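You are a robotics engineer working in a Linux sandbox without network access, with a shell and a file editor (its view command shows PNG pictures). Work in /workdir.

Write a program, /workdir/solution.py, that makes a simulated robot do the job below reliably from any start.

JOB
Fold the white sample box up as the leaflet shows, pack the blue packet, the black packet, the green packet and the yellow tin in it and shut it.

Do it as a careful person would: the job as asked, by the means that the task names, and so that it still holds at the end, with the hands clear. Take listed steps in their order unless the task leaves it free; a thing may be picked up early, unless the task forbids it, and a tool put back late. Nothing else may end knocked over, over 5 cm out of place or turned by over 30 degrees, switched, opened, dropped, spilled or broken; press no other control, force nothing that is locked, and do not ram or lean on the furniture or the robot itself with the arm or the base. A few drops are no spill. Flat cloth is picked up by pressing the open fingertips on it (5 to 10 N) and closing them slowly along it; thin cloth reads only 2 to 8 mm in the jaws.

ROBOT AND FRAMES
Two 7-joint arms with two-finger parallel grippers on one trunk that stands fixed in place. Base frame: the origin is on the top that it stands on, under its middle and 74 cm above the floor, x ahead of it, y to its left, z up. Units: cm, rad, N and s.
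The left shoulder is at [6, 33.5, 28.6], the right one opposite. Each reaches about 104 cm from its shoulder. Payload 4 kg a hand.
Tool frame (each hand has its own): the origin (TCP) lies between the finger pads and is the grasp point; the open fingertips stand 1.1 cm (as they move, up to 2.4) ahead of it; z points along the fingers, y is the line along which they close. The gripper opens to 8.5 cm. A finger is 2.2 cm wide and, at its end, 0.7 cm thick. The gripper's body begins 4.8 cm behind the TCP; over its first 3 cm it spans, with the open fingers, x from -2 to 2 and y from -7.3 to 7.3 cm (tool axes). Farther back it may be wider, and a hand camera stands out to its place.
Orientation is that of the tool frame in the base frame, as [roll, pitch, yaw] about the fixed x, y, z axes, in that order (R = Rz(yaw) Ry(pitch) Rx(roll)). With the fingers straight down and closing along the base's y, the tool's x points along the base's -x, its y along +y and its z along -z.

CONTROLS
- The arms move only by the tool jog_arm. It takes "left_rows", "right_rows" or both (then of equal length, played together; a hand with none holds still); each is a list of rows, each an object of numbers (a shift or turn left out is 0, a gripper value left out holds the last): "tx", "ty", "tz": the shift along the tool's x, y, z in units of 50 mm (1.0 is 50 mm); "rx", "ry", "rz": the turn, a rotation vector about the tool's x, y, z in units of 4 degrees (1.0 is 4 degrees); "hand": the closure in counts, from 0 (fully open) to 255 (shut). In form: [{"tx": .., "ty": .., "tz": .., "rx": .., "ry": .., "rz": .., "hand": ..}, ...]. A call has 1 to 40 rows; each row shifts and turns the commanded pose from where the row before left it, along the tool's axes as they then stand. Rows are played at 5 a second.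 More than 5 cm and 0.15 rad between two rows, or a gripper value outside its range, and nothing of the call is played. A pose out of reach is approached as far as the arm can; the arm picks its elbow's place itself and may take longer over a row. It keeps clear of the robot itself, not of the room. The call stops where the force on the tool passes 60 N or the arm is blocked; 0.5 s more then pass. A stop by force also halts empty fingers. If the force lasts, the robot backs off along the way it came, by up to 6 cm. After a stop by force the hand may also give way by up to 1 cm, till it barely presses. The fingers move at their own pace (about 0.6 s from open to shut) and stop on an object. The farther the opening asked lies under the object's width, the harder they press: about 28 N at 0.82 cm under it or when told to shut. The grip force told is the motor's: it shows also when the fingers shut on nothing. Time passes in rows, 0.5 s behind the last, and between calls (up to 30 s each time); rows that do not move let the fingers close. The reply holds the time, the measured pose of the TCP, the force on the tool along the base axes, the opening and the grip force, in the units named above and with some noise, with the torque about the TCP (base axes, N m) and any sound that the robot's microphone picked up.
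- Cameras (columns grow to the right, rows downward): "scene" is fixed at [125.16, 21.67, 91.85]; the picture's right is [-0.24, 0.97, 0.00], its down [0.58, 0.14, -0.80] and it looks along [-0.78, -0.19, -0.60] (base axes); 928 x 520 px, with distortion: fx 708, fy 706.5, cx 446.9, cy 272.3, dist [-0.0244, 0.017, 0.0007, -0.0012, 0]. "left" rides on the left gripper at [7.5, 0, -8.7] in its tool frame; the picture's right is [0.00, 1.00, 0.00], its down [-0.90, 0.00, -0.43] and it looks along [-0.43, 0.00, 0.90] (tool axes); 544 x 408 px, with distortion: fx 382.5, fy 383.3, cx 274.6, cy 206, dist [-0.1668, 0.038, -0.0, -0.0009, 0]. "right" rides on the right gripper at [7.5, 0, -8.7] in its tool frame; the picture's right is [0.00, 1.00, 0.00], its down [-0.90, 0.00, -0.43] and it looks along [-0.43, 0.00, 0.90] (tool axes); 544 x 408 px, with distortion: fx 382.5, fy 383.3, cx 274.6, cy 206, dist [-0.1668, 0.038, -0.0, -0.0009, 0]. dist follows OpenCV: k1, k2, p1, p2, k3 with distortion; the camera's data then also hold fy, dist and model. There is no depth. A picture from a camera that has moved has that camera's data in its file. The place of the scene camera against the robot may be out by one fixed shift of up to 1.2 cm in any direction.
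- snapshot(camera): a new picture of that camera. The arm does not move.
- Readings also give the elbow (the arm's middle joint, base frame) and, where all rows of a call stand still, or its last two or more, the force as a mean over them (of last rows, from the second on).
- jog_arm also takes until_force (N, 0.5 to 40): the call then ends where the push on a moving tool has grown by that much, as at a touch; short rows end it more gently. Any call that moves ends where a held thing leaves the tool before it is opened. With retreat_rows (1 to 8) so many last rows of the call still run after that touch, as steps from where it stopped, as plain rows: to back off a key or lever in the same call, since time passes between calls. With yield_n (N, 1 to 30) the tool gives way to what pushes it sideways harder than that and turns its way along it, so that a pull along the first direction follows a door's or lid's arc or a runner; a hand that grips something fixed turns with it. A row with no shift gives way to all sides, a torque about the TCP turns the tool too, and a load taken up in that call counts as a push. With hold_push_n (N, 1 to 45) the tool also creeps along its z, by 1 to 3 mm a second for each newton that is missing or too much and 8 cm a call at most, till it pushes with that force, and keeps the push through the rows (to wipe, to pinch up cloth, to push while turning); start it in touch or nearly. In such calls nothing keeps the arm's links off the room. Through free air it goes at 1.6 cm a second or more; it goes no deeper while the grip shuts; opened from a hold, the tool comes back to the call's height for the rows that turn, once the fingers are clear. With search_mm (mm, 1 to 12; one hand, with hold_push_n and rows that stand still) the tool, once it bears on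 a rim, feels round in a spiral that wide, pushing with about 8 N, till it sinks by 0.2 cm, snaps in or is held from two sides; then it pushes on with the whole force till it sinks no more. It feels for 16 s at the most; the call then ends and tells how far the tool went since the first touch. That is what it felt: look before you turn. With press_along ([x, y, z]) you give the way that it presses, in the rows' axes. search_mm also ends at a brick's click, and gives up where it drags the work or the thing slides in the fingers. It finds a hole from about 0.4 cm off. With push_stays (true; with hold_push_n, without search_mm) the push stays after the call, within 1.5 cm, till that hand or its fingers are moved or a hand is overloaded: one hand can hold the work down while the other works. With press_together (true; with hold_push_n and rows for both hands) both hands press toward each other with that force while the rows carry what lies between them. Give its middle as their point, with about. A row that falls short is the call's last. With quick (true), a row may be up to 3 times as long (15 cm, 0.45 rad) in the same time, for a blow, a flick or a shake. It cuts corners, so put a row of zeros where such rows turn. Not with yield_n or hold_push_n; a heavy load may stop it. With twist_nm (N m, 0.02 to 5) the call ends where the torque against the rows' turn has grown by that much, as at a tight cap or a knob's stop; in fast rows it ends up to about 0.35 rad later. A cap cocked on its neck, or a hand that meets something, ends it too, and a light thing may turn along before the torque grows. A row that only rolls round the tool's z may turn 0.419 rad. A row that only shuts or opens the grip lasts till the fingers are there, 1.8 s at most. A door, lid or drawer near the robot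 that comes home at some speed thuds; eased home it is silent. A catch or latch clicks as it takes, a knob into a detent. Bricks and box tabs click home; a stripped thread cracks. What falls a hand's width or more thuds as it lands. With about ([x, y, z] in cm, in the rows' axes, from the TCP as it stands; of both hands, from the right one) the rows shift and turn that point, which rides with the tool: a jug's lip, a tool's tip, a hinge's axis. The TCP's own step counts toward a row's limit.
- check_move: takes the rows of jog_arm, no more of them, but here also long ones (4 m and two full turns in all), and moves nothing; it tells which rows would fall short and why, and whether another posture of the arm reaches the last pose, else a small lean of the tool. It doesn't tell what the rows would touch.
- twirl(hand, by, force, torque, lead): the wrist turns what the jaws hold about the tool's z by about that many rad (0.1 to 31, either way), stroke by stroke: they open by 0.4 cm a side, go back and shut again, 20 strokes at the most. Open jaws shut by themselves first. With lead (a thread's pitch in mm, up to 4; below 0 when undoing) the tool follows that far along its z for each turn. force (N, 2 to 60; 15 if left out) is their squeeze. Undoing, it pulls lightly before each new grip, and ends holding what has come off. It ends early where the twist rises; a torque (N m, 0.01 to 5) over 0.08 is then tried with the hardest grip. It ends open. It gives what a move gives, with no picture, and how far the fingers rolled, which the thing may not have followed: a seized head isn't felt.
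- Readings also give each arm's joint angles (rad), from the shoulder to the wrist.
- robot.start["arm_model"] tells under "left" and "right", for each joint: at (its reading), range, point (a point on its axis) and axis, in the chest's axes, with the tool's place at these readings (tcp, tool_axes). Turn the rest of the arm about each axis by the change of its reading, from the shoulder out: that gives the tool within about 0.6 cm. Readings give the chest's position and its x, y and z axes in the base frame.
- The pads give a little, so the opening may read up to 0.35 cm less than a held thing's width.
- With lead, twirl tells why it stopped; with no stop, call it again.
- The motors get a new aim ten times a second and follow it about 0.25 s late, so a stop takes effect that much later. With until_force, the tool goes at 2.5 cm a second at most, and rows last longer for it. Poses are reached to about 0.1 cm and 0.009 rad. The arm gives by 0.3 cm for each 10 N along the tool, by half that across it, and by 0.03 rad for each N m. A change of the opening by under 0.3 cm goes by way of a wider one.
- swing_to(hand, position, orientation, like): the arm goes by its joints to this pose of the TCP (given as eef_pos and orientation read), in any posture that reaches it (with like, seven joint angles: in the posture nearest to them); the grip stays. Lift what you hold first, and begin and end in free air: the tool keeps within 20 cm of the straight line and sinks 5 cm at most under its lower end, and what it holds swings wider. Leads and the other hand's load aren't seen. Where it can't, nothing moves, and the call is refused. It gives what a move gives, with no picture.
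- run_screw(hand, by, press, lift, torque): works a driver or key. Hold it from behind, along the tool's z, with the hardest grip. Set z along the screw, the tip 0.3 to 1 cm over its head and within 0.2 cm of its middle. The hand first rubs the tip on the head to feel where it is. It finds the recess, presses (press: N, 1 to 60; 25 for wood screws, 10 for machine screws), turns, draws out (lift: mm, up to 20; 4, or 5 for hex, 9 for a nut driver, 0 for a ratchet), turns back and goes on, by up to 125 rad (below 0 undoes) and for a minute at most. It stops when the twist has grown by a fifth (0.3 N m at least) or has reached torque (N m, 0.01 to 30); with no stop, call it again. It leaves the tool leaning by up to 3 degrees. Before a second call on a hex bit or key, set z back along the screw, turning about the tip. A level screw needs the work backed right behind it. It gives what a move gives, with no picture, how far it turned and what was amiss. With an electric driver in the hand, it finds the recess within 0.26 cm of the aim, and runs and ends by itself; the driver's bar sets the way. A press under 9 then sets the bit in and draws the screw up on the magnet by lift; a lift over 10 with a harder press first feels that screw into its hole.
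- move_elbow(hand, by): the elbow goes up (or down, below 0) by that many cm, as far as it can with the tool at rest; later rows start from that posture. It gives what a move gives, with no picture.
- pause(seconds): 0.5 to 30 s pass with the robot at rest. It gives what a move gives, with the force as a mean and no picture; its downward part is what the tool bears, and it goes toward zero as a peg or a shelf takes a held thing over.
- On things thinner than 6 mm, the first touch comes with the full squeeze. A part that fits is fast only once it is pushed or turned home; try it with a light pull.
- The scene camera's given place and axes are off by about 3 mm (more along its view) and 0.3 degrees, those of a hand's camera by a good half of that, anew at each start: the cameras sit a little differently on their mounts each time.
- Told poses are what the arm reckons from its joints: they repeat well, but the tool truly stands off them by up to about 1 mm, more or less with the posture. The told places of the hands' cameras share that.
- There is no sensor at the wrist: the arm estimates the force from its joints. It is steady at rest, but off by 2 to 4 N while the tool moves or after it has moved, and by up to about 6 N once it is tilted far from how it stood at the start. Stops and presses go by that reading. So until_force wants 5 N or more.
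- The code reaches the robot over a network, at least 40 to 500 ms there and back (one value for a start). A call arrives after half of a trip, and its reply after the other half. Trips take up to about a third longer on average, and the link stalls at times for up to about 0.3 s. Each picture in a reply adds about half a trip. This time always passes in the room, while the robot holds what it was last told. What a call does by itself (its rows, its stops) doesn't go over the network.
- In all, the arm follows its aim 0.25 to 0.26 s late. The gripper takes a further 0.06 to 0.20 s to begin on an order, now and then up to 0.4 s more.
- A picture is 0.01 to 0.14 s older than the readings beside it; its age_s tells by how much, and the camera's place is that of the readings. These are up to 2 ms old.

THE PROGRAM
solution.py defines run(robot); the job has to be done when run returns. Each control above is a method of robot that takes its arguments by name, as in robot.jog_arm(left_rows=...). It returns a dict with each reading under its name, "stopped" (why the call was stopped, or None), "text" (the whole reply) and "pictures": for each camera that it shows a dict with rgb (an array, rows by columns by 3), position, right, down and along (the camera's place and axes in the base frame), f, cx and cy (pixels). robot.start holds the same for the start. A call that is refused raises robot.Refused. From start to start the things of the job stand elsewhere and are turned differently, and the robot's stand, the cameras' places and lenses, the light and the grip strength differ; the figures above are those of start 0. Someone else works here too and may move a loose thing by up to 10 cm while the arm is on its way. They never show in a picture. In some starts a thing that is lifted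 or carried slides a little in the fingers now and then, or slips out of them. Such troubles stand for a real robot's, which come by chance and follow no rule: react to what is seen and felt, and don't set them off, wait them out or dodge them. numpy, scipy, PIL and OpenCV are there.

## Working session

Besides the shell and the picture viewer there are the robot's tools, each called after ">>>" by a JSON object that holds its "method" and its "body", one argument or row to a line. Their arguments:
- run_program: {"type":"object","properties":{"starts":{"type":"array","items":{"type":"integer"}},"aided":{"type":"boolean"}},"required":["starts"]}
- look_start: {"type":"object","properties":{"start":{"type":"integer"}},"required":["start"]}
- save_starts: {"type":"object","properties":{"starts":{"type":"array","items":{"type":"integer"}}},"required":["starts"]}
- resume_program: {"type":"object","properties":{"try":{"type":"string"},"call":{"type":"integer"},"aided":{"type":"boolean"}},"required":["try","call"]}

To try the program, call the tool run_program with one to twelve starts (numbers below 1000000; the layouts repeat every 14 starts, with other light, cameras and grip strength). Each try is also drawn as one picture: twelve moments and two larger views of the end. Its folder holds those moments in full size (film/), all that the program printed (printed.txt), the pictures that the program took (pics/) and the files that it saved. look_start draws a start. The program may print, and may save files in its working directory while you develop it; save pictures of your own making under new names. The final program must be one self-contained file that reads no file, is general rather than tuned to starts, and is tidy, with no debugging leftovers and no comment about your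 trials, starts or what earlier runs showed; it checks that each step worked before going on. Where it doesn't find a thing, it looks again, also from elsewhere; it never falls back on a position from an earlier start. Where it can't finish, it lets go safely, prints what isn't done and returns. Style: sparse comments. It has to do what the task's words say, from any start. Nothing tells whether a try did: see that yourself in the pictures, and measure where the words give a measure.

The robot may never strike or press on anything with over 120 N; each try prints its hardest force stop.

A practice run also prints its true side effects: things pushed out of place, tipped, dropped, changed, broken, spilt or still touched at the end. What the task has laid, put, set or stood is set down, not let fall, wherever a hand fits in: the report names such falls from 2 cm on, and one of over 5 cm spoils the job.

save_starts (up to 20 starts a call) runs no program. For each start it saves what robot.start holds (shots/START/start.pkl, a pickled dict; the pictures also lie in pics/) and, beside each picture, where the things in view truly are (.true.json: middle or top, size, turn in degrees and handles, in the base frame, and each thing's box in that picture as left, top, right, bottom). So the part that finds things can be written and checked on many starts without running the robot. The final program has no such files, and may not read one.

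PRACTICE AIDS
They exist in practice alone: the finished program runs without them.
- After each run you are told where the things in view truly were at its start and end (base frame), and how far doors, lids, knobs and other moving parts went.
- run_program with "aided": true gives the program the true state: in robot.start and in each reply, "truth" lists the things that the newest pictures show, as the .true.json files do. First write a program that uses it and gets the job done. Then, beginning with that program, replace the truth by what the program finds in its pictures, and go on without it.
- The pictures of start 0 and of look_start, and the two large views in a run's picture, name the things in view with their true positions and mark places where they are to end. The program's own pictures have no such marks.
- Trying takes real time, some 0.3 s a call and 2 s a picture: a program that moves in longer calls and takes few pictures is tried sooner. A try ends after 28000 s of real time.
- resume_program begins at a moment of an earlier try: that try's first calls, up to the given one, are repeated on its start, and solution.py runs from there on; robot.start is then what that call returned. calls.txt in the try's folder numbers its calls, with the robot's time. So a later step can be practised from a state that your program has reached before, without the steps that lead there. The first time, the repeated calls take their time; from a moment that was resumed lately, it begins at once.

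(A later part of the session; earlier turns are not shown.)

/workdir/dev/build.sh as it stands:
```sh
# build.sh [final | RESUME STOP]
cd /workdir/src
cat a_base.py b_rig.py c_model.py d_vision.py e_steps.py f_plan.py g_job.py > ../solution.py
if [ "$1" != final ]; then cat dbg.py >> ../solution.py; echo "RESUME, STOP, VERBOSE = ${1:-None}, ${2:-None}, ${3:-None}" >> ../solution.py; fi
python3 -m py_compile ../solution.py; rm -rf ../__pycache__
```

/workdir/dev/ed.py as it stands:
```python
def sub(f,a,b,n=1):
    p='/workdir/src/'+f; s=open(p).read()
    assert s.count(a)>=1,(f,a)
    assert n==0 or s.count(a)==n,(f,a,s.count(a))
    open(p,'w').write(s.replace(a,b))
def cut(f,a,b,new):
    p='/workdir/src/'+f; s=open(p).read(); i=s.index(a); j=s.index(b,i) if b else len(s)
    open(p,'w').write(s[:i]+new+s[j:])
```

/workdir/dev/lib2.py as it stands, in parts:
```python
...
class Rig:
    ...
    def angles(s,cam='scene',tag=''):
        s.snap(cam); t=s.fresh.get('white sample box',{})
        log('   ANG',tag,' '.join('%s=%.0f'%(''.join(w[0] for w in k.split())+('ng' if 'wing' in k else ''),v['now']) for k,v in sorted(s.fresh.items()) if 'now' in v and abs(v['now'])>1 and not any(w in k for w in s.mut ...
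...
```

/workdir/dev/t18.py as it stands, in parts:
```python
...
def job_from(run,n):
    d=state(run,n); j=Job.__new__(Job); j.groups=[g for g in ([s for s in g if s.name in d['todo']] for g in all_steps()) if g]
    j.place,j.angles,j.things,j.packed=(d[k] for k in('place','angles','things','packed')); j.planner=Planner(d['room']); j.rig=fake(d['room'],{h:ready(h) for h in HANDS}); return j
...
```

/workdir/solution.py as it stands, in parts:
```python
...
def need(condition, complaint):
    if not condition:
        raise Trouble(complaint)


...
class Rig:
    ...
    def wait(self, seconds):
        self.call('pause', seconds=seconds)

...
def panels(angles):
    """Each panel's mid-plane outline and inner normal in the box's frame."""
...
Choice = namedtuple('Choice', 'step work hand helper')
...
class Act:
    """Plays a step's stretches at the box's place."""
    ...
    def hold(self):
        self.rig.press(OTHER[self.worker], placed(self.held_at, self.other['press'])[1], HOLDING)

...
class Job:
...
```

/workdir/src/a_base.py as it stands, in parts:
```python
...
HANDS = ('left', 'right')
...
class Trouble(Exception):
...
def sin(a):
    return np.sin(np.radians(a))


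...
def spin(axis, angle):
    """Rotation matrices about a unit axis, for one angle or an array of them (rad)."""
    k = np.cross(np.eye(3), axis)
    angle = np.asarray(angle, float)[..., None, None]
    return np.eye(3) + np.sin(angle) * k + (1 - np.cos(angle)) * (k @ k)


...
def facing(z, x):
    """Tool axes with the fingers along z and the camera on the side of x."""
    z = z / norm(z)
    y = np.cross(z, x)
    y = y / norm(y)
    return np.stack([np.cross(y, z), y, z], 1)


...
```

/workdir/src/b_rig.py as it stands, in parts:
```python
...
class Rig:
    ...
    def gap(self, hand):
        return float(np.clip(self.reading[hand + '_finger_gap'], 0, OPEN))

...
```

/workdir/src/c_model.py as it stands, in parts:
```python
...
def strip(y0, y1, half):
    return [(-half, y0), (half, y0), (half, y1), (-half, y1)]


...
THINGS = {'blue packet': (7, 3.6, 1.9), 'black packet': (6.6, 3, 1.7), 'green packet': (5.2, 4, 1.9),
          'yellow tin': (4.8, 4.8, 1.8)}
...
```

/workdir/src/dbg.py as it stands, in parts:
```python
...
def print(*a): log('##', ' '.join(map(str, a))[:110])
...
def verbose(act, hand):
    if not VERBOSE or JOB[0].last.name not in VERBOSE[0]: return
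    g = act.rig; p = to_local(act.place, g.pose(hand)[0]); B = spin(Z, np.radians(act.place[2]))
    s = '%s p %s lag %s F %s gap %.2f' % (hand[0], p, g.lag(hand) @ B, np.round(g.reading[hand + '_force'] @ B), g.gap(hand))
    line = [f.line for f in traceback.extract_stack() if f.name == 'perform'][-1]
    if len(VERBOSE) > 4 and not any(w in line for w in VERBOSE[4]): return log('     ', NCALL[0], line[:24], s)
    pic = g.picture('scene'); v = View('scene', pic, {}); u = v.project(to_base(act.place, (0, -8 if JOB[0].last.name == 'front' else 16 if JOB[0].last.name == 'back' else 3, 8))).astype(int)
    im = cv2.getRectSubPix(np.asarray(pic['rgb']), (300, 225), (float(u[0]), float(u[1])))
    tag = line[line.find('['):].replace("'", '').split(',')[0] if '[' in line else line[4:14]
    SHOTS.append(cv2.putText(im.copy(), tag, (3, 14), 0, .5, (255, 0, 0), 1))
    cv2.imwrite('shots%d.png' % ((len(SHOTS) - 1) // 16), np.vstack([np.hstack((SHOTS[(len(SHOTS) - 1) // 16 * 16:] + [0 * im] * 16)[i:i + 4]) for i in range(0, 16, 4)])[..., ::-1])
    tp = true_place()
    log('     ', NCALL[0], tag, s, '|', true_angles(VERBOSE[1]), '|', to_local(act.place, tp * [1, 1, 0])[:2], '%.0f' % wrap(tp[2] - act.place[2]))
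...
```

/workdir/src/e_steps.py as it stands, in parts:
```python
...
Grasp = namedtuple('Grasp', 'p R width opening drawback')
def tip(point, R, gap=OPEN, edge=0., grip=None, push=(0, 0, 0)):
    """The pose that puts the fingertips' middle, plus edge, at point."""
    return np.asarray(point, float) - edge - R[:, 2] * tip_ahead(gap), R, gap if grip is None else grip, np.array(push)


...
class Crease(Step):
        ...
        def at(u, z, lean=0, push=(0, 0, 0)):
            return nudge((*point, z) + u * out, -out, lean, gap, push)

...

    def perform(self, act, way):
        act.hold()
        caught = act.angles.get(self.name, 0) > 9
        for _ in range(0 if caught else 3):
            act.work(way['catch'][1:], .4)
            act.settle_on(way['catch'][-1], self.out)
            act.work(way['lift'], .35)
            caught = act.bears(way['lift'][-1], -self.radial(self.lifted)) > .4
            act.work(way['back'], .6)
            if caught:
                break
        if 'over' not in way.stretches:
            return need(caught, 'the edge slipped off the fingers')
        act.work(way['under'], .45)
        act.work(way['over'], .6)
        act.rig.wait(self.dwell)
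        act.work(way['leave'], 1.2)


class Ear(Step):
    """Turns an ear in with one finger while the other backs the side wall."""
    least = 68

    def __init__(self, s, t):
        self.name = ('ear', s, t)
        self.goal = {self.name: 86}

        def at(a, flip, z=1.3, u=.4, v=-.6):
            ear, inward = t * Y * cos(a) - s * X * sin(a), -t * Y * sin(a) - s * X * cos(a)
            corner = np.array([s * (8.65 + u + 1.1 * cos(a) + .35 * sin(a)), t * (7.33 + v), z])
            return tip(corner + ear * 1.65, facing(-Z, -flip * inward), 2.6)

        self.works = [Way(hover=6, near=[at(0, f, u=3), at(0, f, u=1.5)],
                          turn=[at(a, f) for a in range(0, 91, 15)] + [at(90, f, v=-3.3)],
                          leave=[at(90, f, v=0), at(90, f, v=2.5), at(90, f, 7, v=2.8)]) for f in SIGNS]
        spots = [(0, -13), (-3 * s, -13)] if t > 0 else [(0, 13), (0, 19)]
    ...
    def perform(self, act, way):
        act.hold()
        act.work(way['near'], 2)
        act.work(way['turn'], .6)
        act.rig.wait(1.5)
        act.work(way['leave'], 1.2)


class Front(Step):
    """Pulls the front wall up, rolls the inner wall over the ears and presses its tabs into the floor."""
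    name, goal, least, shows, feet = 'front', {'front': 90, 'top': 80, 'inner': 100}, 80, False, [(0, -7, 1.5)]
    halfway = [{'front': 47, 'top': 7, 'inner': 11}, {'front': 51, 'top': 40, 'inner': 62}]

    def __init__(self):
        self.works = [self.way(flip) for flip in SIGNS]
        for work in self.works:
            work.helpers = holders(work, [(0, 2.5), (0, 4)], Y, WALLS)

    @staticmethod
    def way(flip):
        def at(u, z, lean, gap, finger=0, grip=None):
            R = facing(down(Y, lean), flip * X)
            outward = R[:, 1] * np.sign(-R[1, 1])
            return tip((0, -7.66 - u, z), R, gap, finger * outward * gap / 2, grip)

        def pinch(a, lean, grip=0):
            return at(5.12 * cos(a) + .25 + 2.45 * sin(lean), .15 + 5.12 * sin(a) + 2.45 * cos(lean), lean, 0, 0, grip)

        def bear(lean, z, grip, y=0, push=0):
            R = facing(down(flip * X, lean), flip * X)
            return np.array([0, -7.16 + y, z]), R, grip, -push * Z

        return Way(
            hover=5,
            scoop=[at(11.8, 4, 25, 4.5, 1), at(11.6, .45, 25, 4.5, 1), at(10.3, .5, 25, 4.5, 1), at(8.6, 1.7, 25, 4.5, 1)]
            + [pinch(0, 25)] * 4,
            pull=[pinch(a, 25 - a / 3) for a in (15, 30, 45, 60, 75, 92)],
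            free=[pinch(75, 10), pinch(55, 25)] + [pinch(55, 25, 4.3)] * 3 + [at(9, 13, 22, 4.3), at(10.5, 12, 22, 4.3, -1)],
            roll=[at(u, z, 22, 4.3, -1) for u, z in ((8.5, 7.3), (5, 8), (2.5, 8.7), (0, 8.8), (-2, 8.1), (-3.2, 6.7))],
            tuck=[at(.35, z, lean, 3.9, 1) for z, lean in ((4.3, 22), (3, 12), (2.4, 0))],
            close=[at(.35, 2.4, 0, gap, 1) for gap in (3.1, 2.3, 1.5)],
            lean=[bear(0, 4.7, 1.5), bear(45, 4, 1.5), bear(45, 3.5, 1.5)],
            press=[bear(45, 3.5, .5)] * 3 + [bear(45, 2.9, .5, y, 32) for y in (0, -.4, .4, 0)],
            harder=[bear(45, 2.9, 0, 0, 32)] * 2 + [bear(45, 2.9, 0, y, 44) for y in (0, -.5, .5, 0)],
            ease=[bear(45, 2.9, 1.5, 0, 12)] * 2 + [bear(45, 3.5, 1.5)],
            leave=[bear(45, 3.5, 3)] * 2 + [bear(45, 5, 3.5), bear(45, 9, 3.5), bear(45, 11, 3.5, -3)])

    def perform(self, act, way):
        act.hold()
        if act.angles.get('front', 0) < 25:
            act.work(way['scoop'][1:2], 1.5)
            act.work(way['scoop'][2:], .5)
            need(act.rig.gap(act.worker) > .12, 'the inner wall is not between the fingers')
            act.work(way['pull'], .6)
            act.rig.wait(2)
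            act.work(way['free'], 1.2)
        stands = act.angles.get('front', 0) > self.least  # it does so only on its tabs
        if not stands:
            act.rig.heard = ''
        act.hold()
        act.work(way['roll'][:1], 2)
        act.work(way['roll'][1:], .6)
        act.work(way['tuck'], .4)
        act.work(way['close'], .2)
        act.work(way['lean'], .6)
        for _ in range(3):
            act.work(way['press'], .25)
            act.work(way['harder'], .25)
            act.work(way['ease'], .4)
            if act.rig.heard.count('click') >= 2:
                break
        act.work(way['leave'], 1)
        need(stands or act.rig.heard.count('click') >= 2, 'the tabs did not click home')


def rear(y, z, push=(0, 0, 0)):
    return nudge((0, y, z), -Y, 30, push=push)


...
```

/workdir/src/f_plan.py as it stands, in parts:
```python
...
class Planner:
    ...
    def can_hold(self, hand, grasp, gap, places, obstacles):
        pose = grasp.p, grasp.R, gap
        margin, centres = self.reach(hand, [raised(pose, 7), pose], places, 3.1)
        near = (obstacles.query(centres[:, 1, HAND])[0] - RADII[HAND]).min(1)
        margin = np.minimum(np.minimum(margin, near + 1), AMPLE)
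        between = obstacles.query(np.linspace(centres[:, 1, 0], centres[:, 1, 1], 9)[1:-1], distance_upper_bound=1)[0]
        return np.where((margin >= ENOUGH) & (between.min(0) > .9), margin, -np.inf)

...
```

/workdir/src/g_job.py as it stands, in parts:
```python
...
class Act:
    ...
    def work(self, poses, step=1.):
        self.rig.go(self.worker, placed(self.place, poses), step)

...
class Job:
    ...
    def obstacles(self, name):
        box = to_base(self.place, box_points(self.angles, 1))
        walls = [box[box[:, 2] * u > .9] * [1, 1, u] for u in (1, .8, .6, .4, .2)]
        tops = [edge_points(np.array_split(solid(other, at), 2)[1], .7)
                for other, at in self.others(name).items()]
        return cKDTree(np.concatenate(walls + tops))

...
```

```bash
cd /workdir/src; python3 - <<'E'
exec(open('../dev/ed.py').read())
sub('e_steps.py',"""            close=[at(.35, 2.4, 0, gap, 1) for gap in (3.1, 2.3, 1.5)],
""","""            close=[at(.35, 2.4, 0, gap, 1) for gap in (3.1, 2.3, 1.5)],
            hitch=[at(.35, 3.6, 0, 1.5, 1)],
""")
sub('e_steps.py',"""        act.work(way['close'], .2)
""","""        for _ in range(3):
            act.work(way['close'], .2)
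            if act.rig.gap(act.worker) > 1.62:  # the tabs jam on the floor unless the inner wall is drawn up
                act.work(way['hitch'], .15)
            if act.rig.gap(act.worker) < 1.62:
                break
""")
E
sh ../dev/build.sh "'/workdir/runs/051_start117/state298.pkl'" "'front'" "(('front',),('side','wing','ear'),1,(0,0,0),('tuck','close','lean','hitch','press','harder'))"
```

```text
(no output)
```

>>> {"method": "resume_program", "body": {
  "try": "051_start117",
  "call": 298,
  "aided": true
}}

```text
start 117: the program ran to its end; ended at 1056 s after 40 calls; force stops 0; side effects: none; picture: runs/055_start117/film.png
truly, at the start (base frame, cm): white sample box middle [13.4, -16.3, 0.2], turned 33.0 degrees; blue packet middle [28.7, -50.5, 1.0], turned 32.0 degrees; white sample box inside top [13.4, -16.1, 0.3], turned 33.0 degrees; black packet middle [31.7, -34.6, 0.9], turned -74.0 degrees; green packet middle [39.3, -39.4, 1.0], turned -49.0 degrees; white sample box right front ear middle [28.4, -18.8, 0.2], turned to -0.0 degrees (shut 90.0, open 0.0); leaflet middle [26.4, 8.5, 13.3], turned -49.0 degrees; white sample box inner wall middle [22.1, -29.6, 0.2], turned to -0.0 degrees (shut 90.0, open 0.0); white sample box wall top middle [20.6, -27.3, 0.2], turned to -0.0 degrees (shut 90.0, open 0.0); white sample box front wall middle [19.0, -24.8, 0.2], turned to -0.0 degrees (shut 90.0, open 0.0); white sample box right side middle [22.9, -10.2, 0.2], turned to -0.0 degrees (shut 90.0, open 0.0)
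truly, at the end (base frame, cm): white sample box middle [40.5, -32.9, 0.2], turned 94.0 degrees; blue packet middle [12.0, -4.0, 1.0], turned 0.0 degrees; white sample box inside top [40.3, -32.9, 0.3], turned 94.0 degrees; black packet middle [12.1, -21.9, 0.9], turned -121.0 degrees; green packet middle [28.0, -58.1, 1.0], turned -120.0 degrees; yellow tin middle [12.1, -11.9, 0.9], turned -178.0 degrees; white sample box wall top middle [47.8, -32.4, 5.3], turned to 88.8 degrees (shut 90.0, open 0.0); white sample box left side middle [41.1, -41.6, 2.7], turned to 89.2 degrees (shut 90.0, open 0.0); white sample box left back ear middle [33.4, -39.3, 2.7], turned to 85.4 degrees (shut 90.0, open 0.0); white sample box inner wall middle [47.5, -32.4, 2.8], turned to 90.4 degrees (shut 90.0, open 0.0); white sample box front wall middle [48.2, -32.4, 2.7], turned to 89.4 degrees (shut 90.0, open 0.0); white sample box right back ear middle [32.5, -27.6, 2.7], turned to 85.2 degrees (shut 90.0, open 0.0); white sample box right side middle [39.9, -24.2, 2.7], turned to 89.2 degrees (shut 90.0, open 0.0); white sample box back wall middle [30.3, -33.6, 0.2], turned to 0.0 degrees (shut 90.0, open 0.0); white sample box left lid wing middle [21.0, -44.5, 0.2], turned to 0.3 degrees (shut 90.0, open 0.0); white sample box lid middle [20.6, -34.3, 0.2], turned to -0.0 degrees (shut 90.0, open 0.0)
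truly, parts that move: white sample box right front ear turns from 90 (shut) to 0 (open) degrees: -0 at the start, -0 to 91.6 on the way, 89.6 at the end; white sample box inner wall turns from 90 (shut) to 0 (open) degrees: -0 at the start, -0 to 116.9 on the way, 90.4 at the end; white sample box wall top turns from 90 (shut) to 0 (open) degrees: -0 at the start, -0 to 88.8 on the way, 88.8 at the end; white sample box front wall turns from 90 (shut) to 0 (open) degrees: -0 at the start, -0 to 90.6 on the way, 89.4 at the end; white sample box right side turns from 90 (shut) to 0 (open) degrees: -0 at the start, -0 to 89.2 on the way, 89.2 at the end; white sample box left back ear turns from 90 (shut) to 0 (open) degrees: 85.8 at the start, 85.4 to 85.8 on the way, 85.4 at the end; white sample box right back ear turns from 90 (shut) to 0 (open) degrees: 85.5 at the start, 85.2 to 85.5 on the way, 85.2 at the end; white sample box left side turns from 90 (shut) to 0 (open) degrees: 86.1 at the start, 85.1 to 89.2 on the way, 89.2 at the end
```

```bash
cd /workdir; tail -n +7 runs/055_start117/log.txt | cut -c1-220
```

```text
      316 act.work(way['roll'][1:] r p [-0.04 -7.28  8.13] lag [ 0.04  0.01 -0.21] F [ 1. -1.  5.] gap 4.37
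      319 [tuck] r p [-0.06 -6.07  4.74] lag [ 0.06  0.01 -0.1 ] F [-1.  0.  4.] gap 3.93 | fw=89 iw=74 wt=61 | [-0.27 -0.19] -1
      321 [close] r p [-0.01 -7.22  4.76] lag [ 0.01 -0.04  0.05] F [-1.  2.  1.] gap 1.35 | fw=90 iw=112 wt=59 | [-0.26 -0.09] 0
      325 [lean] r p [ 0.09 -7.23  3.71] lag [-0.09  0.07 -0.21] F [-0.  0.  3.] gap 1.51 | fw=90 iw=117 wt=55 | [ 0.35 -0.12] 2
      327 [press] r p [ 0.05 -7.24  3.43] lag [-0.12  0.37 -1.98] F [-1.  0. 44.] gap 0.91 | fw=90 iw=117 wt=63 | [0.65 0.06] 0
      329 [harder] r p [ 0.08 -7.23  3.06] lag [-0.2   0.45 -2.17] F [ 1.  1. 48.] gap 0.91 | fw=90 iw=110 wt=70 | [0.65 0.06] 0
     >> 330 jog_arm heard: click, click
      330 act.work(way['ease'], .4 r p [ 0.13 -7.2   3.47] lag [-0.13  0.04  0.03] F [ 1.  0. -0.] gap 1.51
      331 act.work(way['leave'], 1 r p [  0.13 -10.23  11.06] lag [-0.13  0.07 -0.06] F [0. 0. 1.] gap 3.51
   look at [ 40.5 -32.8  94.2] err [ 0.1  -0.03] 0.2 m0.99 n1 front=90 | fw=89 iw=90 wt=89
## The box is folded, packed and shut.
END 88r fw=89 iw=90 lbe=85 lfe=90 ls=89 rbe=85 rfe=90 rs=89 wt=89
```

```bash
cd /workdir/src; python3 - <<'E'
exec(open('../dev/ed.py').read())
cut('e_steps.py',"""    def perform(self, act, way):
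        act.hold()
        if act.angles.get('front', 0) < 25:""","""

def rear(""",'''    def perform(self, act, way):
        act.hold()
        if panels(act.angles)['inner'][0][2, 2] < 5:
            act.work(way['scoop'][1:2], 1.5)
            act.work(way['scoop'][2:], .5)
            need(act.rig.gap(act.worker) > .12, 'the inner wall is not between the fingers')
            act.work(way['pull'], .6)
            act.rig.wait(2)
            act.work(way['free'], 1.2)
        act.hold()
        act.work(way['roll'][:1], 2)
        act.work(way['roll'][1:], .6)
        act.work(way['tuck'], .4)
        self.lock(act, way)

    def lock(self, act, way):
        stands = act.angles.get('front', 0) > self.least  # it does so only on its tabs
        if not stands:
            act.rig.heard = ''
        for _ in range(3):
            act.work(way['close'], .2)
            if act.rig.gap(act.worker) > 1.62:  # the tabs jam on the floor unless the inner wall is drawn up
                act.work(way['hitch'], .15)
            if act.rig.gap(act.worker) < 1.62:
                break
        act.work(way['lean'], .6)
        for _ in range(3):
            act.work(way['press'], .25)
            act.work(way['harder'], .25)
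            act.work(way['ease'], .4)
            if act.rig.heard.count('click') >= 2:
                break
        act.work(way['leave'], 1)
        need(stands or act.rig.heard.count('click') >= 2, 'the tabs did not click home')
''')
sub('dbg.py',"if f.name == 'perform'][-1]","if f.name in ('perform', 'lock', 'experiment')][-1]")
E
cat > ../dev/x1.py <<'E'
def experiment(j):
    st = Front(); j.last = st; w = st.works[1]
    st.lock(Act(j.rig, Choice(st, w, 'right', w.helpers[2]), *j.box), w)
    j.groups = []; return True
Job.advance = experiment
E
sh ../dev/build.sh "'/workdir/runs/051_start117/state298.pkl'" "'front'" "(('front',),('side','wing','ear'),1)"; cat ../dev/x1.py >> ../solution.py; sed -n 315,322p ../runs/054_start117/calls.txt
cd ../dev; python3 - <<'E'
exec(open('off.py').read())
for a in ({'front':0,'top':6,'inner':13},{'front':47,'top':7,'inner':11},{'front':51,'top':40,'inner':62},{'front':50,'top':52,'inner':47},{'front':20,'top':7,'inner':11},{'front':90,'top':80,'inner':100}): print(a,panels(a)['inner'][0][2])
E
```

```text
315 1000.2 s jog_arm
316 1005.8 s jog_arm
317 1008.5 s jog_arm
318 1008.7 s snapshot
319 1010.6 s jog_arm
320 1012.5 s jog_arm
321 1012.7 s snapshot
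322 1015.4 s jog_arm
{'front': 0, 'top': 6, 'inner': 13} [  8.15 -18.17   1.85]
{'front': 47, 'top': 7, 'inner': 11} [  8.15 -13.66   8.97]
{'front': 51, 'top': 40, 'inner': 62} [ 8.15 -6.4   7.06]
{'front': 50, 'top': 52, 'inner': 47} [ 8.15 -6.51  7.29]
{'front': 20, 'top': 7, 'inner': 11} [  8.15 -17.01   5.29]
{'front': 90, 'top': 80, 'inner': 100} [ 8.15 -7.02  0.36]
```

```bash
cd /workdir/src; python3 - <<'E'
exec(open('../dev/ed.py').read())
sub('e_steps.py',"if panels(act.angles)['inner'][0][2, 2] < 5:","if panels(act.angles)['inner'][0][:, 1].min() < -16.5:")
sub('e_steps.py',"halfway = [{'front': 47, 'top': 7, 'inner': 11}, {'front': 51, 'top': 40, 'inner': 62}]","halfway = [{'front': 48, 'top': top, 'inner': inner} for top, inner in ((7, 11), (30, 40), (46, 54))]")
E
sh ../dev/build.sh "'/workdir/runs/051_start117/state298.pkl'" "'front'" "(('front',),('side','wing','ear'),1)"; cat ../dev/x1.py >> ../solution.py
```

```text
(no output)
```

>>> {"method": "resume_program", "body": {
  "try": "054_start117",
  "call": 318,
  "aided": true
}}

```text
start 117: the program ran to its end; ended at 1305 s after 88 calls; force stops 1, the hardest at 63 N; side effects: none; picture: runs/056_start117/film.png
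truly, at the start (base frame, cm): white sample box middle [13.4, -16.3, 0.2], turned 33.0 degrees; blue packet middle [28.7, -50.5, 1.0], turned 32.0 degrees; white sample box inside top [13.4, -16.1, 0.3], turned 33.0 degrees; black packet middle [31.7, -34.6, 0.9], turned -74.0 degrees; green packet middle [39.3, -39.4, 1.0], turned -49.0 degrees; white sample box right front ear middle [28.4, -18.8, 0.2], turned to -0.0 degrees (shut 90.0, open 0.0); leaflet middle [26.4, 8.5, 13.3], turned -49.0 degrees; white sample box inner wall middle [22.1, -29.6, 0.2], turned to -0.0 degrees (shut 90.0, open 0.0); white sample box wall top middle [20.6, -27.3, 0.2], turned to -0.0 degrees (shut 90.0, open 0.0); white sample box front wall middle [19.0, -24.8, 0.2], turned to -0.0 degrees (shut 90.0, open 0.0); white sample box right side middle [22.9, -10.2, 0.2], turned to -0.0 degrees (shut 90.0, open 0.0)
truly, at the end (base frame, cm): white sample box middle [41.3, -34.2, 0.2], turned 93.0 degrees; blue packet middle [12.0, -4.0, 1.0], turned 0.0 degrees; white sample box inside top [41.1, -34.2, 0.3], turned 93.0 degrees; black packet middle [12.1, -21.9, 0.9], turned -121.0 degrees; green packet middle [28.0, -58.1, 1.0], turned -120.0 degrees; yellow tin middle [12.1, -11.9, 0.9], turned -178.0 degrees; white sample box wall top middle [48.6, -33.9, 5.4], turned to 70.0 degrees (shut 90.0, open 0.0); white sample box left side middle [41.7, -42.9, 2.7], turned to 88.3 degrees (shut 90.0, open 0.0); white sample box left back ear middle [34.0, -40.4, 2.8], turned to 85.6 degrees (shut 90.0, open 0.0); white sample box inner wall middle [48.2, -33.9, 3.0], turned to 107.5 degrees (shut 90.0, open 0.0); white sample box front wall middle [49.0, -33.9, 2.7], turned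 to 89.7 degrees (shut 90.0, open 0.0); white sample box right back ear middle [33.5, -28.7, 2.8], turned to 85.3 degrees (shut 90.0, open 0.0); white sample box right side middle [40.9, -25.5, 2.7], turned to 88.3 degrees (shut 90.0, open 0.0); white sample box back wall middle [31.1, -34.7, 0.2], turned to -0.1 degrees (shut 90.0, open 0.0); white sample box left lid wing middle [21.5, -45.3, 0.2], turned to 0.3 degrees (shut 90.0, open 0.0); white sample box lid middle [21.4, -35.1, 0.2], turned to 0.1 degrees (shut 90.0, open 0.0)
truly, parts that move: white sample box right front ear turns from 90 (shut) to 0 (open) degrees: -0 at the start, -0 to 92.9 on the way, 89.6 at the end; white sample box inner wall turns from 90 (shut) to 0 (open) degrees: -0 at the start, -0 to 109.9 on the way, 107.5 at the end; white sample box wall top turns from 90 (shut) to 0 (open) degrees: -0 at the start, -0 to 95.6 on the way, 70 at the end; white sample box front wall turns from 90 (shut) to 0 (open) degrees: -0 at the start, -0 to 90.6 on the way, 89.7 at the end; white sample box right side turns from 90 (shut) to 0 (open) degrees: -0 at the start, -0 to 89.9 on the way, 88.3 at the end; white sample box left back ear turns from 90 (shut) to 0 (open) degrees: 85.8 at the start, 85.6 to 85.8 on the way, 85.6 at the end; white sample box right back ear turns from 90 (shut) to 0 (open) degrees: 85.5 at the start, 85.3 to 85.5 on the way, 85.3 at the end; white sample box left side turns from 90 (shut) to 0 (open) degrees: 86.1 at the start, 85.1 to 89.9 on the way, 88.3 at the end
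```

```bash
cd /workdir; cat runs/056_start117/log.txt | cut -c1-220
```

```text
      300 [close] r p [ 0.06 -7.1   4.78] lag [-0.06 -0.16  0.03] F [1. 2. 2.] gap 1.92 | fw=89 iw=64 wt=96 | [-0.27 -0.19] -1
      302 [hitch] r p [-0.08 -7.11  5.51] lag [ 0.08 -0.15  0.5 ] F [  0.   3. -10.] gap 1.72 | bw=3 fw=89 iw=79 wt=86 | [-0.27 -0.19] -1
      304 [close] r p [-0.05 -7.23  4.95] lag [ 0.05 -0.03 -0.14] F [-1.  0.  4.] gap 1.72 | fw=89 iw=78 wt=86 | [-0.27 -0.19] -1
      306 [hitch] r p [-0.06 -7.14  5.51] lag [ 0.06 -0.12  0.5 ] F [-2.  2. -8.] gap 1.69 | bw=2 fw=89 iw=79 wt=85 | [-0.27 -0.19] -1
      308 [close] r p [ 0.01 -7.19  4.89] lag [-0.01 -0.07 -0.08] F [0. 1. 5.] gap 1.77 | fw=89 iw=78 wt=86 | [-0.27 -0.19] -1
      310 [hitch] r p [-0.04 -7.11  5.52] lag [ 0.04 -0.15  0.49] F [-1.  2. -8.] gap 1.69 | bw=2 fw=89 iw=80 wt=85 | [-0.27 -0.19] -1
      312 [lean] r p [-0.89 -7.2   4.38] lag [ 0.89  0.04 -0.88] F [-10.   8.  22.] gap 1.85 | fw=89 iw=82 wt=84 | [-0.27 -0.19] -1
     >> 313 jog_arm stopped in row 12 (right hand): the force on the tool passed its limit at 63 N (the readings are from after the stop)
## Setback: the right hand stopped: stopped in row 12 (right hand): the force on the tool passed its limit at 63 
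   look at [ 40.7 -33.6  94.4] err [0.21 0.08] 0.4 m0.86 n3 | 
     >> 330 jog_arm the right forearm leant on something, up to 6 N
     >> 331 jog_arm right hand out of reach, approached as far as the arm can: row 1 (row 1: joint 6, 7 at its end (1 is at the shoulder); short by 0.4 cm and 0.035 rad)
## Setback: the right hand stopped: out of reach
     swing 341 right [ 0.89 -0.21 -1.14  2.03  0.13  1.11 -1.35]
   look at [ 40.7 -33.7  94. ] err [0.22 0.12] 1.0 m0.86 n3 | 
     >> 350 jog_arm right hand out of reach, approached as far as the arm can: row 1 (row 1: joint 6, 7 at its end (1 is at the shoulder); short by 0.4 cm and 0.035 rad)
## Setback: the right hand stopped: out of reach
   look at [ 41.  -34.   93.2] err [0.11 0.05] 0.2 m0.87 n3 | 
     >> 366 jog_arm right hand out of reach, approached as far as the arm can: row 1 (row 1: joint 6, 7 at its end (1 is at the shoulder); short by 0.3 cm and 0.035 rad)
## Setback: the right hand stopped: out of reach
   look at [ 41.1 -34.   93.4] err [0.23 0.08] 0.4 m0.86 n3 | 
     >> 381 jog_arm right hand out of reach, approached as far as the arm can: row 40 (row 40: joint 6, 7 at its end (1 is at the shoulder); short by 0.4 cm and 0.035 rad
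## Setback: the right hand stopped: out of reach
## Stopped, as the right hand stopped: out of reach. Not done: front, ('wing', -1), ('wing', 1), flap, blue packe
END 220r fw=90 iw=108 lbe=86 lfe=90 ls=88 rbe=85 rfe=90 rs=88 wt=70
```

```bash
cd /workdir/src; python3 - <<'E'
exec(open('../dev/ed.py').read())
sub('e_steps.py',"hitch=[at(.35, 3.6, 0, 1.5, 1)],","hitch=[at(.35, 2.9, 0, 1.5, 1), at(.2, 3.6, 0, 1.2, 1, 0)],")
cut('e_steps.py',"""        for _ in range(3):
            act.work(way['close'], .2)""","        act.work(way['lean']","""        for _ in range(3):
            act.work(way['close'], .2)
            if act.rig.gap(act.worker) > 1.62:  # the tabs jam on the floor unless the inner wall is drawn up
                act.work(way['hitch'], .1)
            if act.rig.gap(act.worker) < 1.62:
                break
        need(act.rig.gap(act.worker) < 1.62, 'the inner wall does not fold down')
""")
E
sh ../dev/build.sh "'/workdir/runs/051_start117/state298.pkl'" "'front'" "(('front',),('side','wing','ear'),1)"; cat ../dev/x1.py >> ../solution.py; echo "MOST_SETBACKS=1" >> ../solution.py
```

```text
(no output)
```

>>> {"method": "resume_program", "body": {
  "try": "054_start117",
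  "call": 318,
  "aided": true
}}

```text
start 117: the program ran to its end; ended at 1061 s after 23 calls; force stops 0; side effects: none; picture: runs/057_start117/film.png
truly, at the start (base frame, cm): white sample box middle [13.4, -16.3, 0.2], turned 33.0 degrees; blue packet middle [28.7, -50.5, 1.0], turned 32.0 degrees; white sample box inside top [13.4, -16.1, 0.3], turned 33.0 degrees; black packet middle [31.7, -34.6, 0.9], turned -74.0 degrees; green packet middle [39.3, -39.4, 1.0], turned -49.0 degrees; white sample box right front ear middle [28.4, -18.8, 0.2], turned to -0.0 degrees (shut 90.0, open 0.0); leaflet middle [26.4, 8.5, 13.3], turned -49.0 degrees; white sample box inner wall middle [22.1, -29.6, 0.2], turned to -0.0 degrees (shut 90.0, open 0.0); white sample box wall top middle [20.6, -27.3, 0.2], turned to -0.0 degrees (shut 90.0, open 0.0); white sample box front wall middle [19.0, -24.8, 0.2], turned to -0.0 degrees (shut 90.0, open 0.0); white sample box right side middle [22.9, -10.2, 0.2], turned to -0.0 degrees (shut 90.0, open 0.0)
truly, at the end (base frame, cm): white sample box middle [40.8, -33.5, 0.2], turned 94.0 degrees; blue packet middle [12.0, -4.0, 1.0], turned 0.0 degrees; white sample box inside top [40.6, -33.5, 0.3], turned 94.0 degrees; black packet middle [12.1, -21.9, 0.9], turned -121.0 degrees; green packet middle [28.0, -58.1, 1.0], turned -120.0 degrees; yellow tin middle [12.1, -11.9, 0.9], turned -178.0 degrees; white sample box wall top middle [48.1, -32.9, 5.3], turned to 89.0 degrees (shut 90.0, open 0.0); white sample box left side middle [41.4, -42.1, 2.7], turned to 89.2 degrees (shut 90.0, open 0.0); white sample box left back ear middle [33.7, -39.8, 2.7], turned to 85.6 degrees (shut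 90.0, open 0.0); white sample box inner wall middle [47.8, -33.0, 2.8], turned to 90.2 degrees (shut 90.0, open 0.0); white sample box front wall middle [48.5, -32.9, 2.7], turned to 89.4 degrees (shut 90.0, open 0.0); white sample box right back ear middle [32.8, -28.2, 2.7], turned to 85.3 degrees (shut 90.0, open 0.0); white sample box right side middle [40.2, -24.8, 2.7], turned to 89.2 degrees (shut 90.0, open 0.0); white sample box back wall middle [30.6, -34.2, 0.2], turned to -0.0 degrees (shut 90.0, open 0.0); white sample box left lid wing middle [21.4, -45.1, 0.2], turned to 0.3 degrees (shut 90.0, open 0.0); white sample box lid middle [20.9, -34.9, 0.2], turned to -0.0 degrees (shut 90.0, open 0.0)
truly, parts that move: white sample box right front ear turns from 90 (shut) to 0 (open) degrees: -0 at the start, -0 to 92.8 on the way, 89.6 at the end; white sample box inner wall turns from 90 (shut) to 0 (open) degrees: -0 at the start, -0 to 97.5 on the way, 90.2 at the end; white sample box wall top turns from 90 (shut) to 0 (open) degrees: -0 at the start, -0 to 97.1 on the way, 89 at the end; white sample box front wall turns from 90 (shut) to 0 (open) degrees: -0 at the start, -0 to 90.4 on the way, 89.4 at the end; white sample box right side turns from 90 (shut) to 0 (open) degrees: -0 at the start, -0 to 90.2 on the way, 89.2 at the end; white sample box right back ear turns from 90 (shut) to 0 (open) degrees: 85.4 at the start, 85.3 to 85.4 on the way, 85.3 at the end; white sample box back wall turns from 90 (shut) to 0 (open) degrees: 0.3 at the start, 0 to 3.9 on the way, -0 at the end; white sample box left back ear turns from 90 (shut) to 0 (open) degrees: 85.8 at the start, 85.6 to 85.8 on the way, 85.6 at the end
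```

```bash
cd /workdir; cat runs/057_start117/log.txt | cut -c1-220
```

```text
      301 [close] r p [ 0.07 -7.24  4.85] lag [-0.07 -0.02 -0.04] F [1. 2. 2.] gap 1.87 | fw=89 iw=66 wt=95 | [-0.27 -0.29] 0
      303 [hitch] r p [ 0.05 -7.24  5.94] lag [-0.05 -0.02  0.07] F [-0.  0. -0.] gap 1.40 | bw=4 fw=89 iw=95 wt=76 | [-0.27 -0.29] 0
      305 [lean] r p [-0.15 -7.33  4.04] lag [ 0.15  0.17 -0.54] F [-4.  1. 13.] gap 1.61 | fw=89 iw=95 wt=75 | [-0.07 -0.3 ] 1
     >> 306 jog_arm heard: click, click
      307 [press] r p [-0.05 -7.34  2.97] lag [-0.02  0.48 -1.53] F [-1. -0. 35.] gap 0.96 | fw=90 iw=97 wt=83 | [-0.05  0.  ] 0
      309 [harder] r p [-0.05 -7.33  2.78] lag [-0.07  0.57 -1.9 ] F [-1. -2. 44.] gap 0.96 | fw=90 iw=92 wt=88 | [-0.05  0.  ] 0
      311 [ease] r p [ 0.06 -7.2   3.44] lag [-0.06  0.04  0.06] F [ 1.  1. -0.] gap 1.51 | fw=89 iw=90 wt=89 | [-0.05  0.  ] 0
      313 [leave] r p [  0.06 -10.22  10.98] lag [-0.06  0.06  0.02] F [ 1.  1. -0.] gap 3.51 | fw=89 iw=90 wt=89 | [-0.05  0.  ] 0
## The box is folded, packed and shut.
END 48r fw=89 iw=90 lbe=86 ls=89 rbe=85 rfe=90 rs=89 wt=89
```

```bash
cd /workdir/src; python3 - <<'E'
exec(open('../dev/ed.py').read())
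cut('e_steps.py',"""        for _ in range(3):
            act.work(way['close'], .2)""","        act.work(way['lean']","""        for _ in range(3):
            act.work(way['close'], .2)
            if act.rig.gap(act.worker) > 1.62:  # the tabs jam on the floor unless the inner wall is drawn up
                act.work(way['hitch'], .1)
            if act.rig.gap(act.worker) < 1.62:
                break
        else:
            act.work((way['roll'] + way['tuck'])[::-1], .6)
            raise Trouble('the inner wall does not fold down')
""")
E
cd ../runs/051_start11; ls pics | tr '\n' ' ' | tail -c 900; grep -n "green" printed.txt log.txt | head -30; sed -n 305,336p calls.txt | tr '\n' ';'
```

```text
right.json 497_right.png 499_right.json 499_right.png 502_right.json 502_right.png 504_right.json 504_right.png 506_left.json 506_left.png 507_right.json 507_right.png 509_left.json 509_left.png 510_right.json 510_right.png 511_scene.json 511_scene.png 513_left.json 513_left.png 514_right.json 514_right.png 517_left.json 517_left.png 518_right.json 518_right.png 520_left.json 520_left.png 521_right.json 521_right.png 522_scene.json 522_scene.png 524_left.json 524_left.png 525_right.json 525_right.png 527_left.json 527_left.png 528_right.json 528_right.png 530_left.json 530_left.png 531_right.json 531_right.png 532_scene.json 532_scene.png 534_left.json 534_left.png 535_right.json 535_right.png 537_left.json 537_left.png 538_right.json 538_right.png 540_left.json 540_left.png 541_right.json 541_right.png 542_scene.json 542_scene.png 544_left.json 544_left.png 545_right.json 545_right.png log.txt:37:[305 918s 1034r] PARK green packet right db6.5 [  1.  25. 186.] -> [ 12.  12. 180.] err [-0.35  0.35]
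log.txt:38:## Setback: the green packet is not between the fingers
log.txt:39:[318 955s 1057r] PARK green packet left db6.5 [  1.  25. 186.] -> [ 12.  12. 210.] err [0.35 0.15]
log.txt:40:## Setback: the green packet is not between the fingers
log.txt:41:[334 999s 1089r] PARK green packet left db6.5 [  1.  25. 186.] -> [ 12.  12. 210.] err [-0.75 -0.05]
log.txt:42:## Setback: the green packet is not between the fingers
log.txt:43:[350 1053s 1126r] PARK green packet right db6.5 [  1.  25. 186.] -> [ 12.  12. 180.] err [-5.35 -4.15]
log.txt:44:## Setback: the green packet is not to be found
log.txt:45:[410 1199s 1251r] PARK green packet right db6.5 [  1.  25. 186.] -> [ 12.  12. 180.] err [-5.35 -4.15]
log.txt:52:   found green packet [ 19. -62.  82.] err [ 12.1 -91. ]
log.txt:53:[449 1292s 1322r] PARK green packet right db6.5 [ 19. -62.  82.] -> [ 28. -54.  60.] err [ 12.1 -91. ]
log.txt:54:## Setback: the green packet is not to be found
log.txt:55:## Stopped, as the green packet is not to be found. Not done: green packet, yellow tin, back, lid
305 918.5 s snapshot;306 926.6 s jog_arm;307 927.0 s snapshot;308 928.3 s jog_arm;309 932.0 s jog_arm;310 933.8 s jog_arm;311 935.1 s pause;312 937.2 s jog_arm;313 939.1 s jog_arm;314 946.6 s jog_arm;315 949.7 s jog_arm;316 950.1 s snapshot;317 954.9 s jog_arm;318 955.2 s snapshot;319 966.3 s jog_arm;320 968.5 s move_elbow;321 968.9 s snapshot;322 970.2 s jog_arm;323 973.8 s jog_arm;324 975.7 s jog_arm;325 977.0 s pause;326 979.6 s jog_arm;327 981.2 s jog_arm;328 988.1 s jog_arm;329 990.9 s jog_arm;330 992.5 s move_elbow;331 992.8 s snapshot;332 997.6 s jog_arm;333 999.4 s move_elbow;334 999.7 s snapshot;335 1011.5 s jog_arm;336 1016.5 s jog_arm;
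```

```bash
cd /workdir/runs/051_start11/pics; ls | grep png | awk -F_ '$1>=300 && $1<=372' | tr '\n' ' '; python3 - <<'E'
import cv2,glob,numpy as np
fs=[f for f in sorted(glob.glob('*.png')) if 305<=int(f[:3])<=366 and 'scene' not in f][:12]
ims=[cv2.putText(cv2.imread(f),f,(5,20),0,.6,(0,0,255),2) for f in fs]; ims+= [ims[0]*0]*(12-len(ims))
cv2.imwrite('/workdir/dev/v.png',cv2.resize(np.vstack([np.hstack(ims[i:i+4]) for i in range(0,12,4)]),None,fx=.8,fy=.8,interpolation=cv2.INTER_AREA))
E
```

```text
302_left.png 320_right.png 322_left.png 335_right.png 337_left.png 349_right.png 351_right.png 361_right.png 363_right.png 366_left.png 
```

View /workdir/dev/v.png

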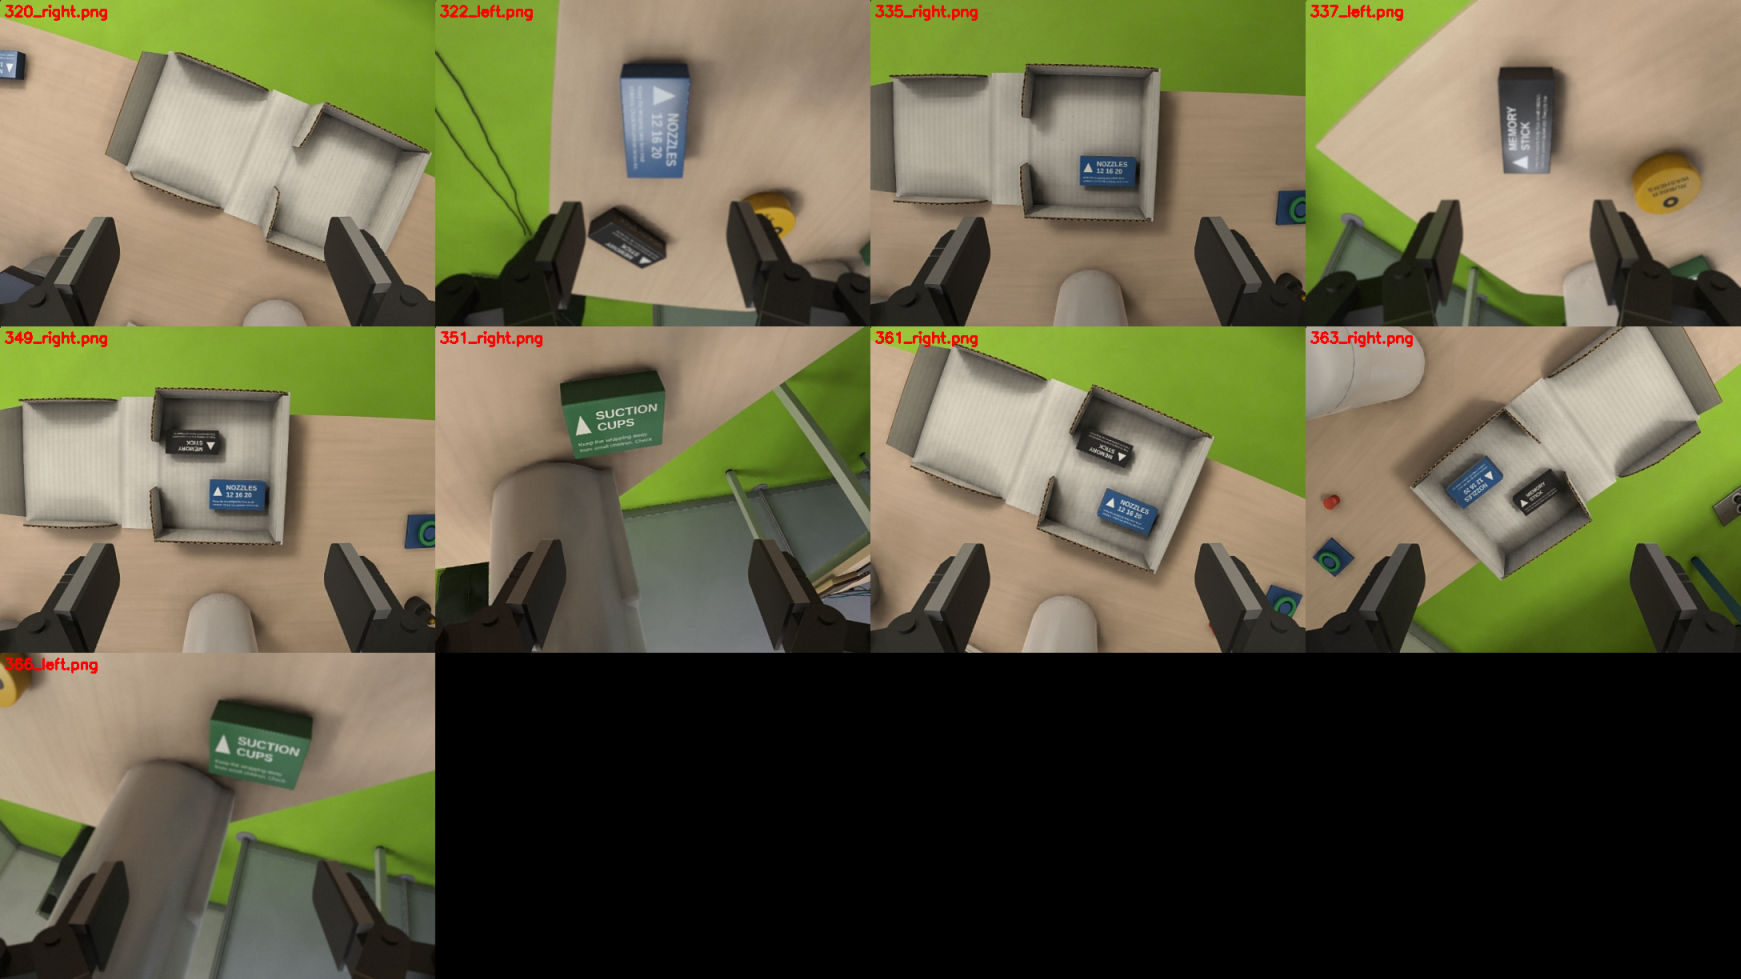

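```bash
cd /workdir/dev; cat > t24.py <<'E'
exec(open('t18.py').read().split("if __name__")[0])
j=job_from('051_start11',305); name='green packet'; src=np.array([1.5,24.2,6.]); print(j.things)
obs=j.obstacles(name)
for hand in HANDS:
  for cant in (0,7,-7):
    print(hand,'cant',cant)
    for lean in range(-60,61,10):
        row=''
        for roll in range(0,360,10):
            width=THINGS[name][round(roll/90)%2==0]
            R=spin(Z,np.radians(roll))@spin(X,np.radians(cant))@spin(Y,np.radians(lean))@facing(-Z,X)
            pose=tip((0,0,.5+.9*abs(sin(lean))),R,width)
            m=j.planner.can_hold(hand,Grasp(pose[0],R,width,width+2.5,0),width+2.5,src[None],obs)[0]
            row+=' .' if m<0 else '%2d'%(m*3)
        if row.strip(' .'): print('%4d'%lean,row)
print('    ',''.join('%2d'%(r//10) if r%30==0 else '  ' for r in range(0,360,10)))
E
python3 t24.py
```

```text
{'green packet': array([  1.15,  24.55, 186.  ]), 'yellow tin': array([17.8, 22.8,  0. ])}
left cant 0
  30  . . . . . . . . . . . . . . . . . . . . . . . 2 2 . . . . . . . . . . .
  40  . . . . . . . . . . . . . . . . . . . . . . . 6 2 . . . . 6 4 2 . . . .
  50  . . . . . . . . . . . . . . . . . . . . . . . 5 . . . . . 5 5 3 2 . . .
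  60  . . . . . . . . . . . . . . . . . . . . . . . . . . . . . 5 5 3 2 . . .
left cant 7
 -40  . . . . 2 2 . . . . . . . . . . . . . . . . . . . . . . . . . . . . . .
 -30  . . . . 3 3 . . . . . . . . . . . . . . . . . . . . . . . . . . . . . .
  30  . . . . . . . . . . . . . . . . . . . . . . . . 3 3 . . . . . . . . . .
  40  . . . . . . . . . . . . . . . . . . . . . . . . 7 . . . . . 4 3 2 . . .
  50  . . . . . . . . . . . . . . . . . . . . . . . . . . . . . . 5 3 3 . . .
  60  . . . . . . . . . . . . . . . . . . . . . . . . . . . . . . 5 3 3 . . .
left cant -7
 -40  . . . . . . 2 . . . . . 2 . . . . . . . . . . . . . . . . . . . . . . .
 -30  . . . . . . 3 3 . . . . . . . . . . . . . . . . . . . . . . . . . . . .
  30  . . . . . . . . . . . . . . . . . . . . . . 3 3 . . . . . . . . . . . .
  40  . . . . . . . . . . . . . . . . . . . . . . 4 4 . . . . 7 5 3 . . . . .
  50  . . . . . . . . . . . . . . . . . . . . . . . . . . . . . 7 4 2 2 . . .
  60  . . . . . . . . . . . . . . . . . . . . . . . . . . . . . 7 5 3 2 . . .
right cant 0
 -60  . . 2 2 3 . . . . . . . . . 2 . . . . . . . . . . . . . . . . . . . . .
 -50  2 5 7 7 7 4 . . . . . . 2 3 2 . . . . . . . . . . . . . . . . . . . . .
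 -40  2 3 4 3 . . . . . . . . 4 2 . . . . . . . . . . . . . . . . . . . . . 2
 -30  . . . . . . . . . . . . 3 . . . . . . . . . . . . . . . . . . . . . . .
  30  . . . . . . . . . . . . . . . . . . . . . . . . . . . . . . 3 . . . . .
  40  . . . . . . . . . . . . . . . . . 2 2 3 4 3 . . . . . . . . 4 2 . . . .
  50  . . . . . . . . . . . . . . . . . . 2 5 7 7 7 5 . . . . . . 5 3 2 . . .
  60  . . . . . . . . . . . . . . . . . . . . 2 2 3 . . . . . . . 2 3 2 . . .
right cant 7
 -60  . . 2 2 . . . . . . . . 2 3 2 . . . . . . . . . . . . . . . . . . . . .
 -50  3 6 7 5 2 . . . . . . . 4 2 2 . . . . . . . . . . . . . . . . . . . . .
 -40  3 4 4 2 . . . . . . . 6 4 2 . . . . . . . . . . . . . . . . . . . . 2 3
 -30  . . . . . . . . . . 3 3 2 . . . . . . . . . . . . . . . . . . . . . . .
  30  . . . . . . . . . . . . . . . . . . . . . . . . . . . . . . . 2 . . . .
  40  . . . . . . . . . . . . . . . . . . 2 3 4 4 3 . . . . . . . . 3 3 . . .
  50  . . . . . . . . . . . . . . . . . . . 3 6 7 7 7 . . . . . . . 3 3 . . .
  60  . . . . . . . . . . . . . . . . . . . . 2 2 2 2 . . . . . . . 3 3 . . .
right cant -7
 -60  . . 2 2 2 2 . . . . . . . . . . . . . . . . . . . . . . . . . . . . . .
 -50  . 3 6 7 7 7 . . . . . . . . 3 . . . . . . . . . . . . . . . . . . . . .
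 -40  2 3 4 4 3 . . . . . . . . 3 3 . . . . . . . . . . . . . . . . . . . . .
 -30  . . . . . . . . . . . . . 2 . . . . . . . . . . . . . . . . . . . . . .
  20  . . . . . . . . . . . . . . . . . . . . . . . . . . . . . 2 . . . . . .
  30  . . . . . . . . . . . . . . . . . . . . . . . . . . . . 3 5 3 . . . . .
  40  . . . . . . . . . . . . . . . . 2 3 3 4 4 2 . . . . . . . 6 4 2 . . . .
  50  . . . . . . . . . . . . . . . . . . 3 6 7 7 7 . . . . . . . 4 2 2 . . .
  60  . . . . . . . . . . . . . . . . . . . . 2 2 4 . . . . . . . 5 3 2 . . .
      0     3     6     9    12    15    18    21    24    27    30    33    
```

```bash
cd /workdir/runs/051_start11/pics; ls | grep png | awk -F_ '$1>=366 && $1<=440' | tr '\n' ' '; python3 - <<'E'
import cv2,glob,numpy as np
fs=[f for f in sorted(glob.glob('*.png')) if 375<=int(f[:3])<=440 and 'scene' not in f][:12]
ims=[cv2.putText(cv2.imread(f),f,(5,20),0,.6,(0,0,255),2) for f in fs]; ims+= [ims[0]*0]*(12-len(ims))
cv2.imwrite('/workdir/dev/v.png',cv2.resize(np.vstack([np.hstack(ims[i:i+4]) for i in range(0,12,4)]),None,fx=.7,fy=.7,interpolation=cv2.INTER_AREA))
E
```

```text
366_left.png 376_right.png 379_right.png 383_left.png 394_right.png 397_right.png 400_right.png 404_left.png 407_left.png 409_left.png 410_right.png 413_left.png 414_right.png 415_scene.png 417_left.png 418_right.png 421_left.png 422_right.png 424_left.png 425_right.png 426_scene.png 428_left.png 429_right.png 431_left.png 432_right.png 434_left.png 435_right.png 436_scene.png 438_left.png 439_right.png 
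```

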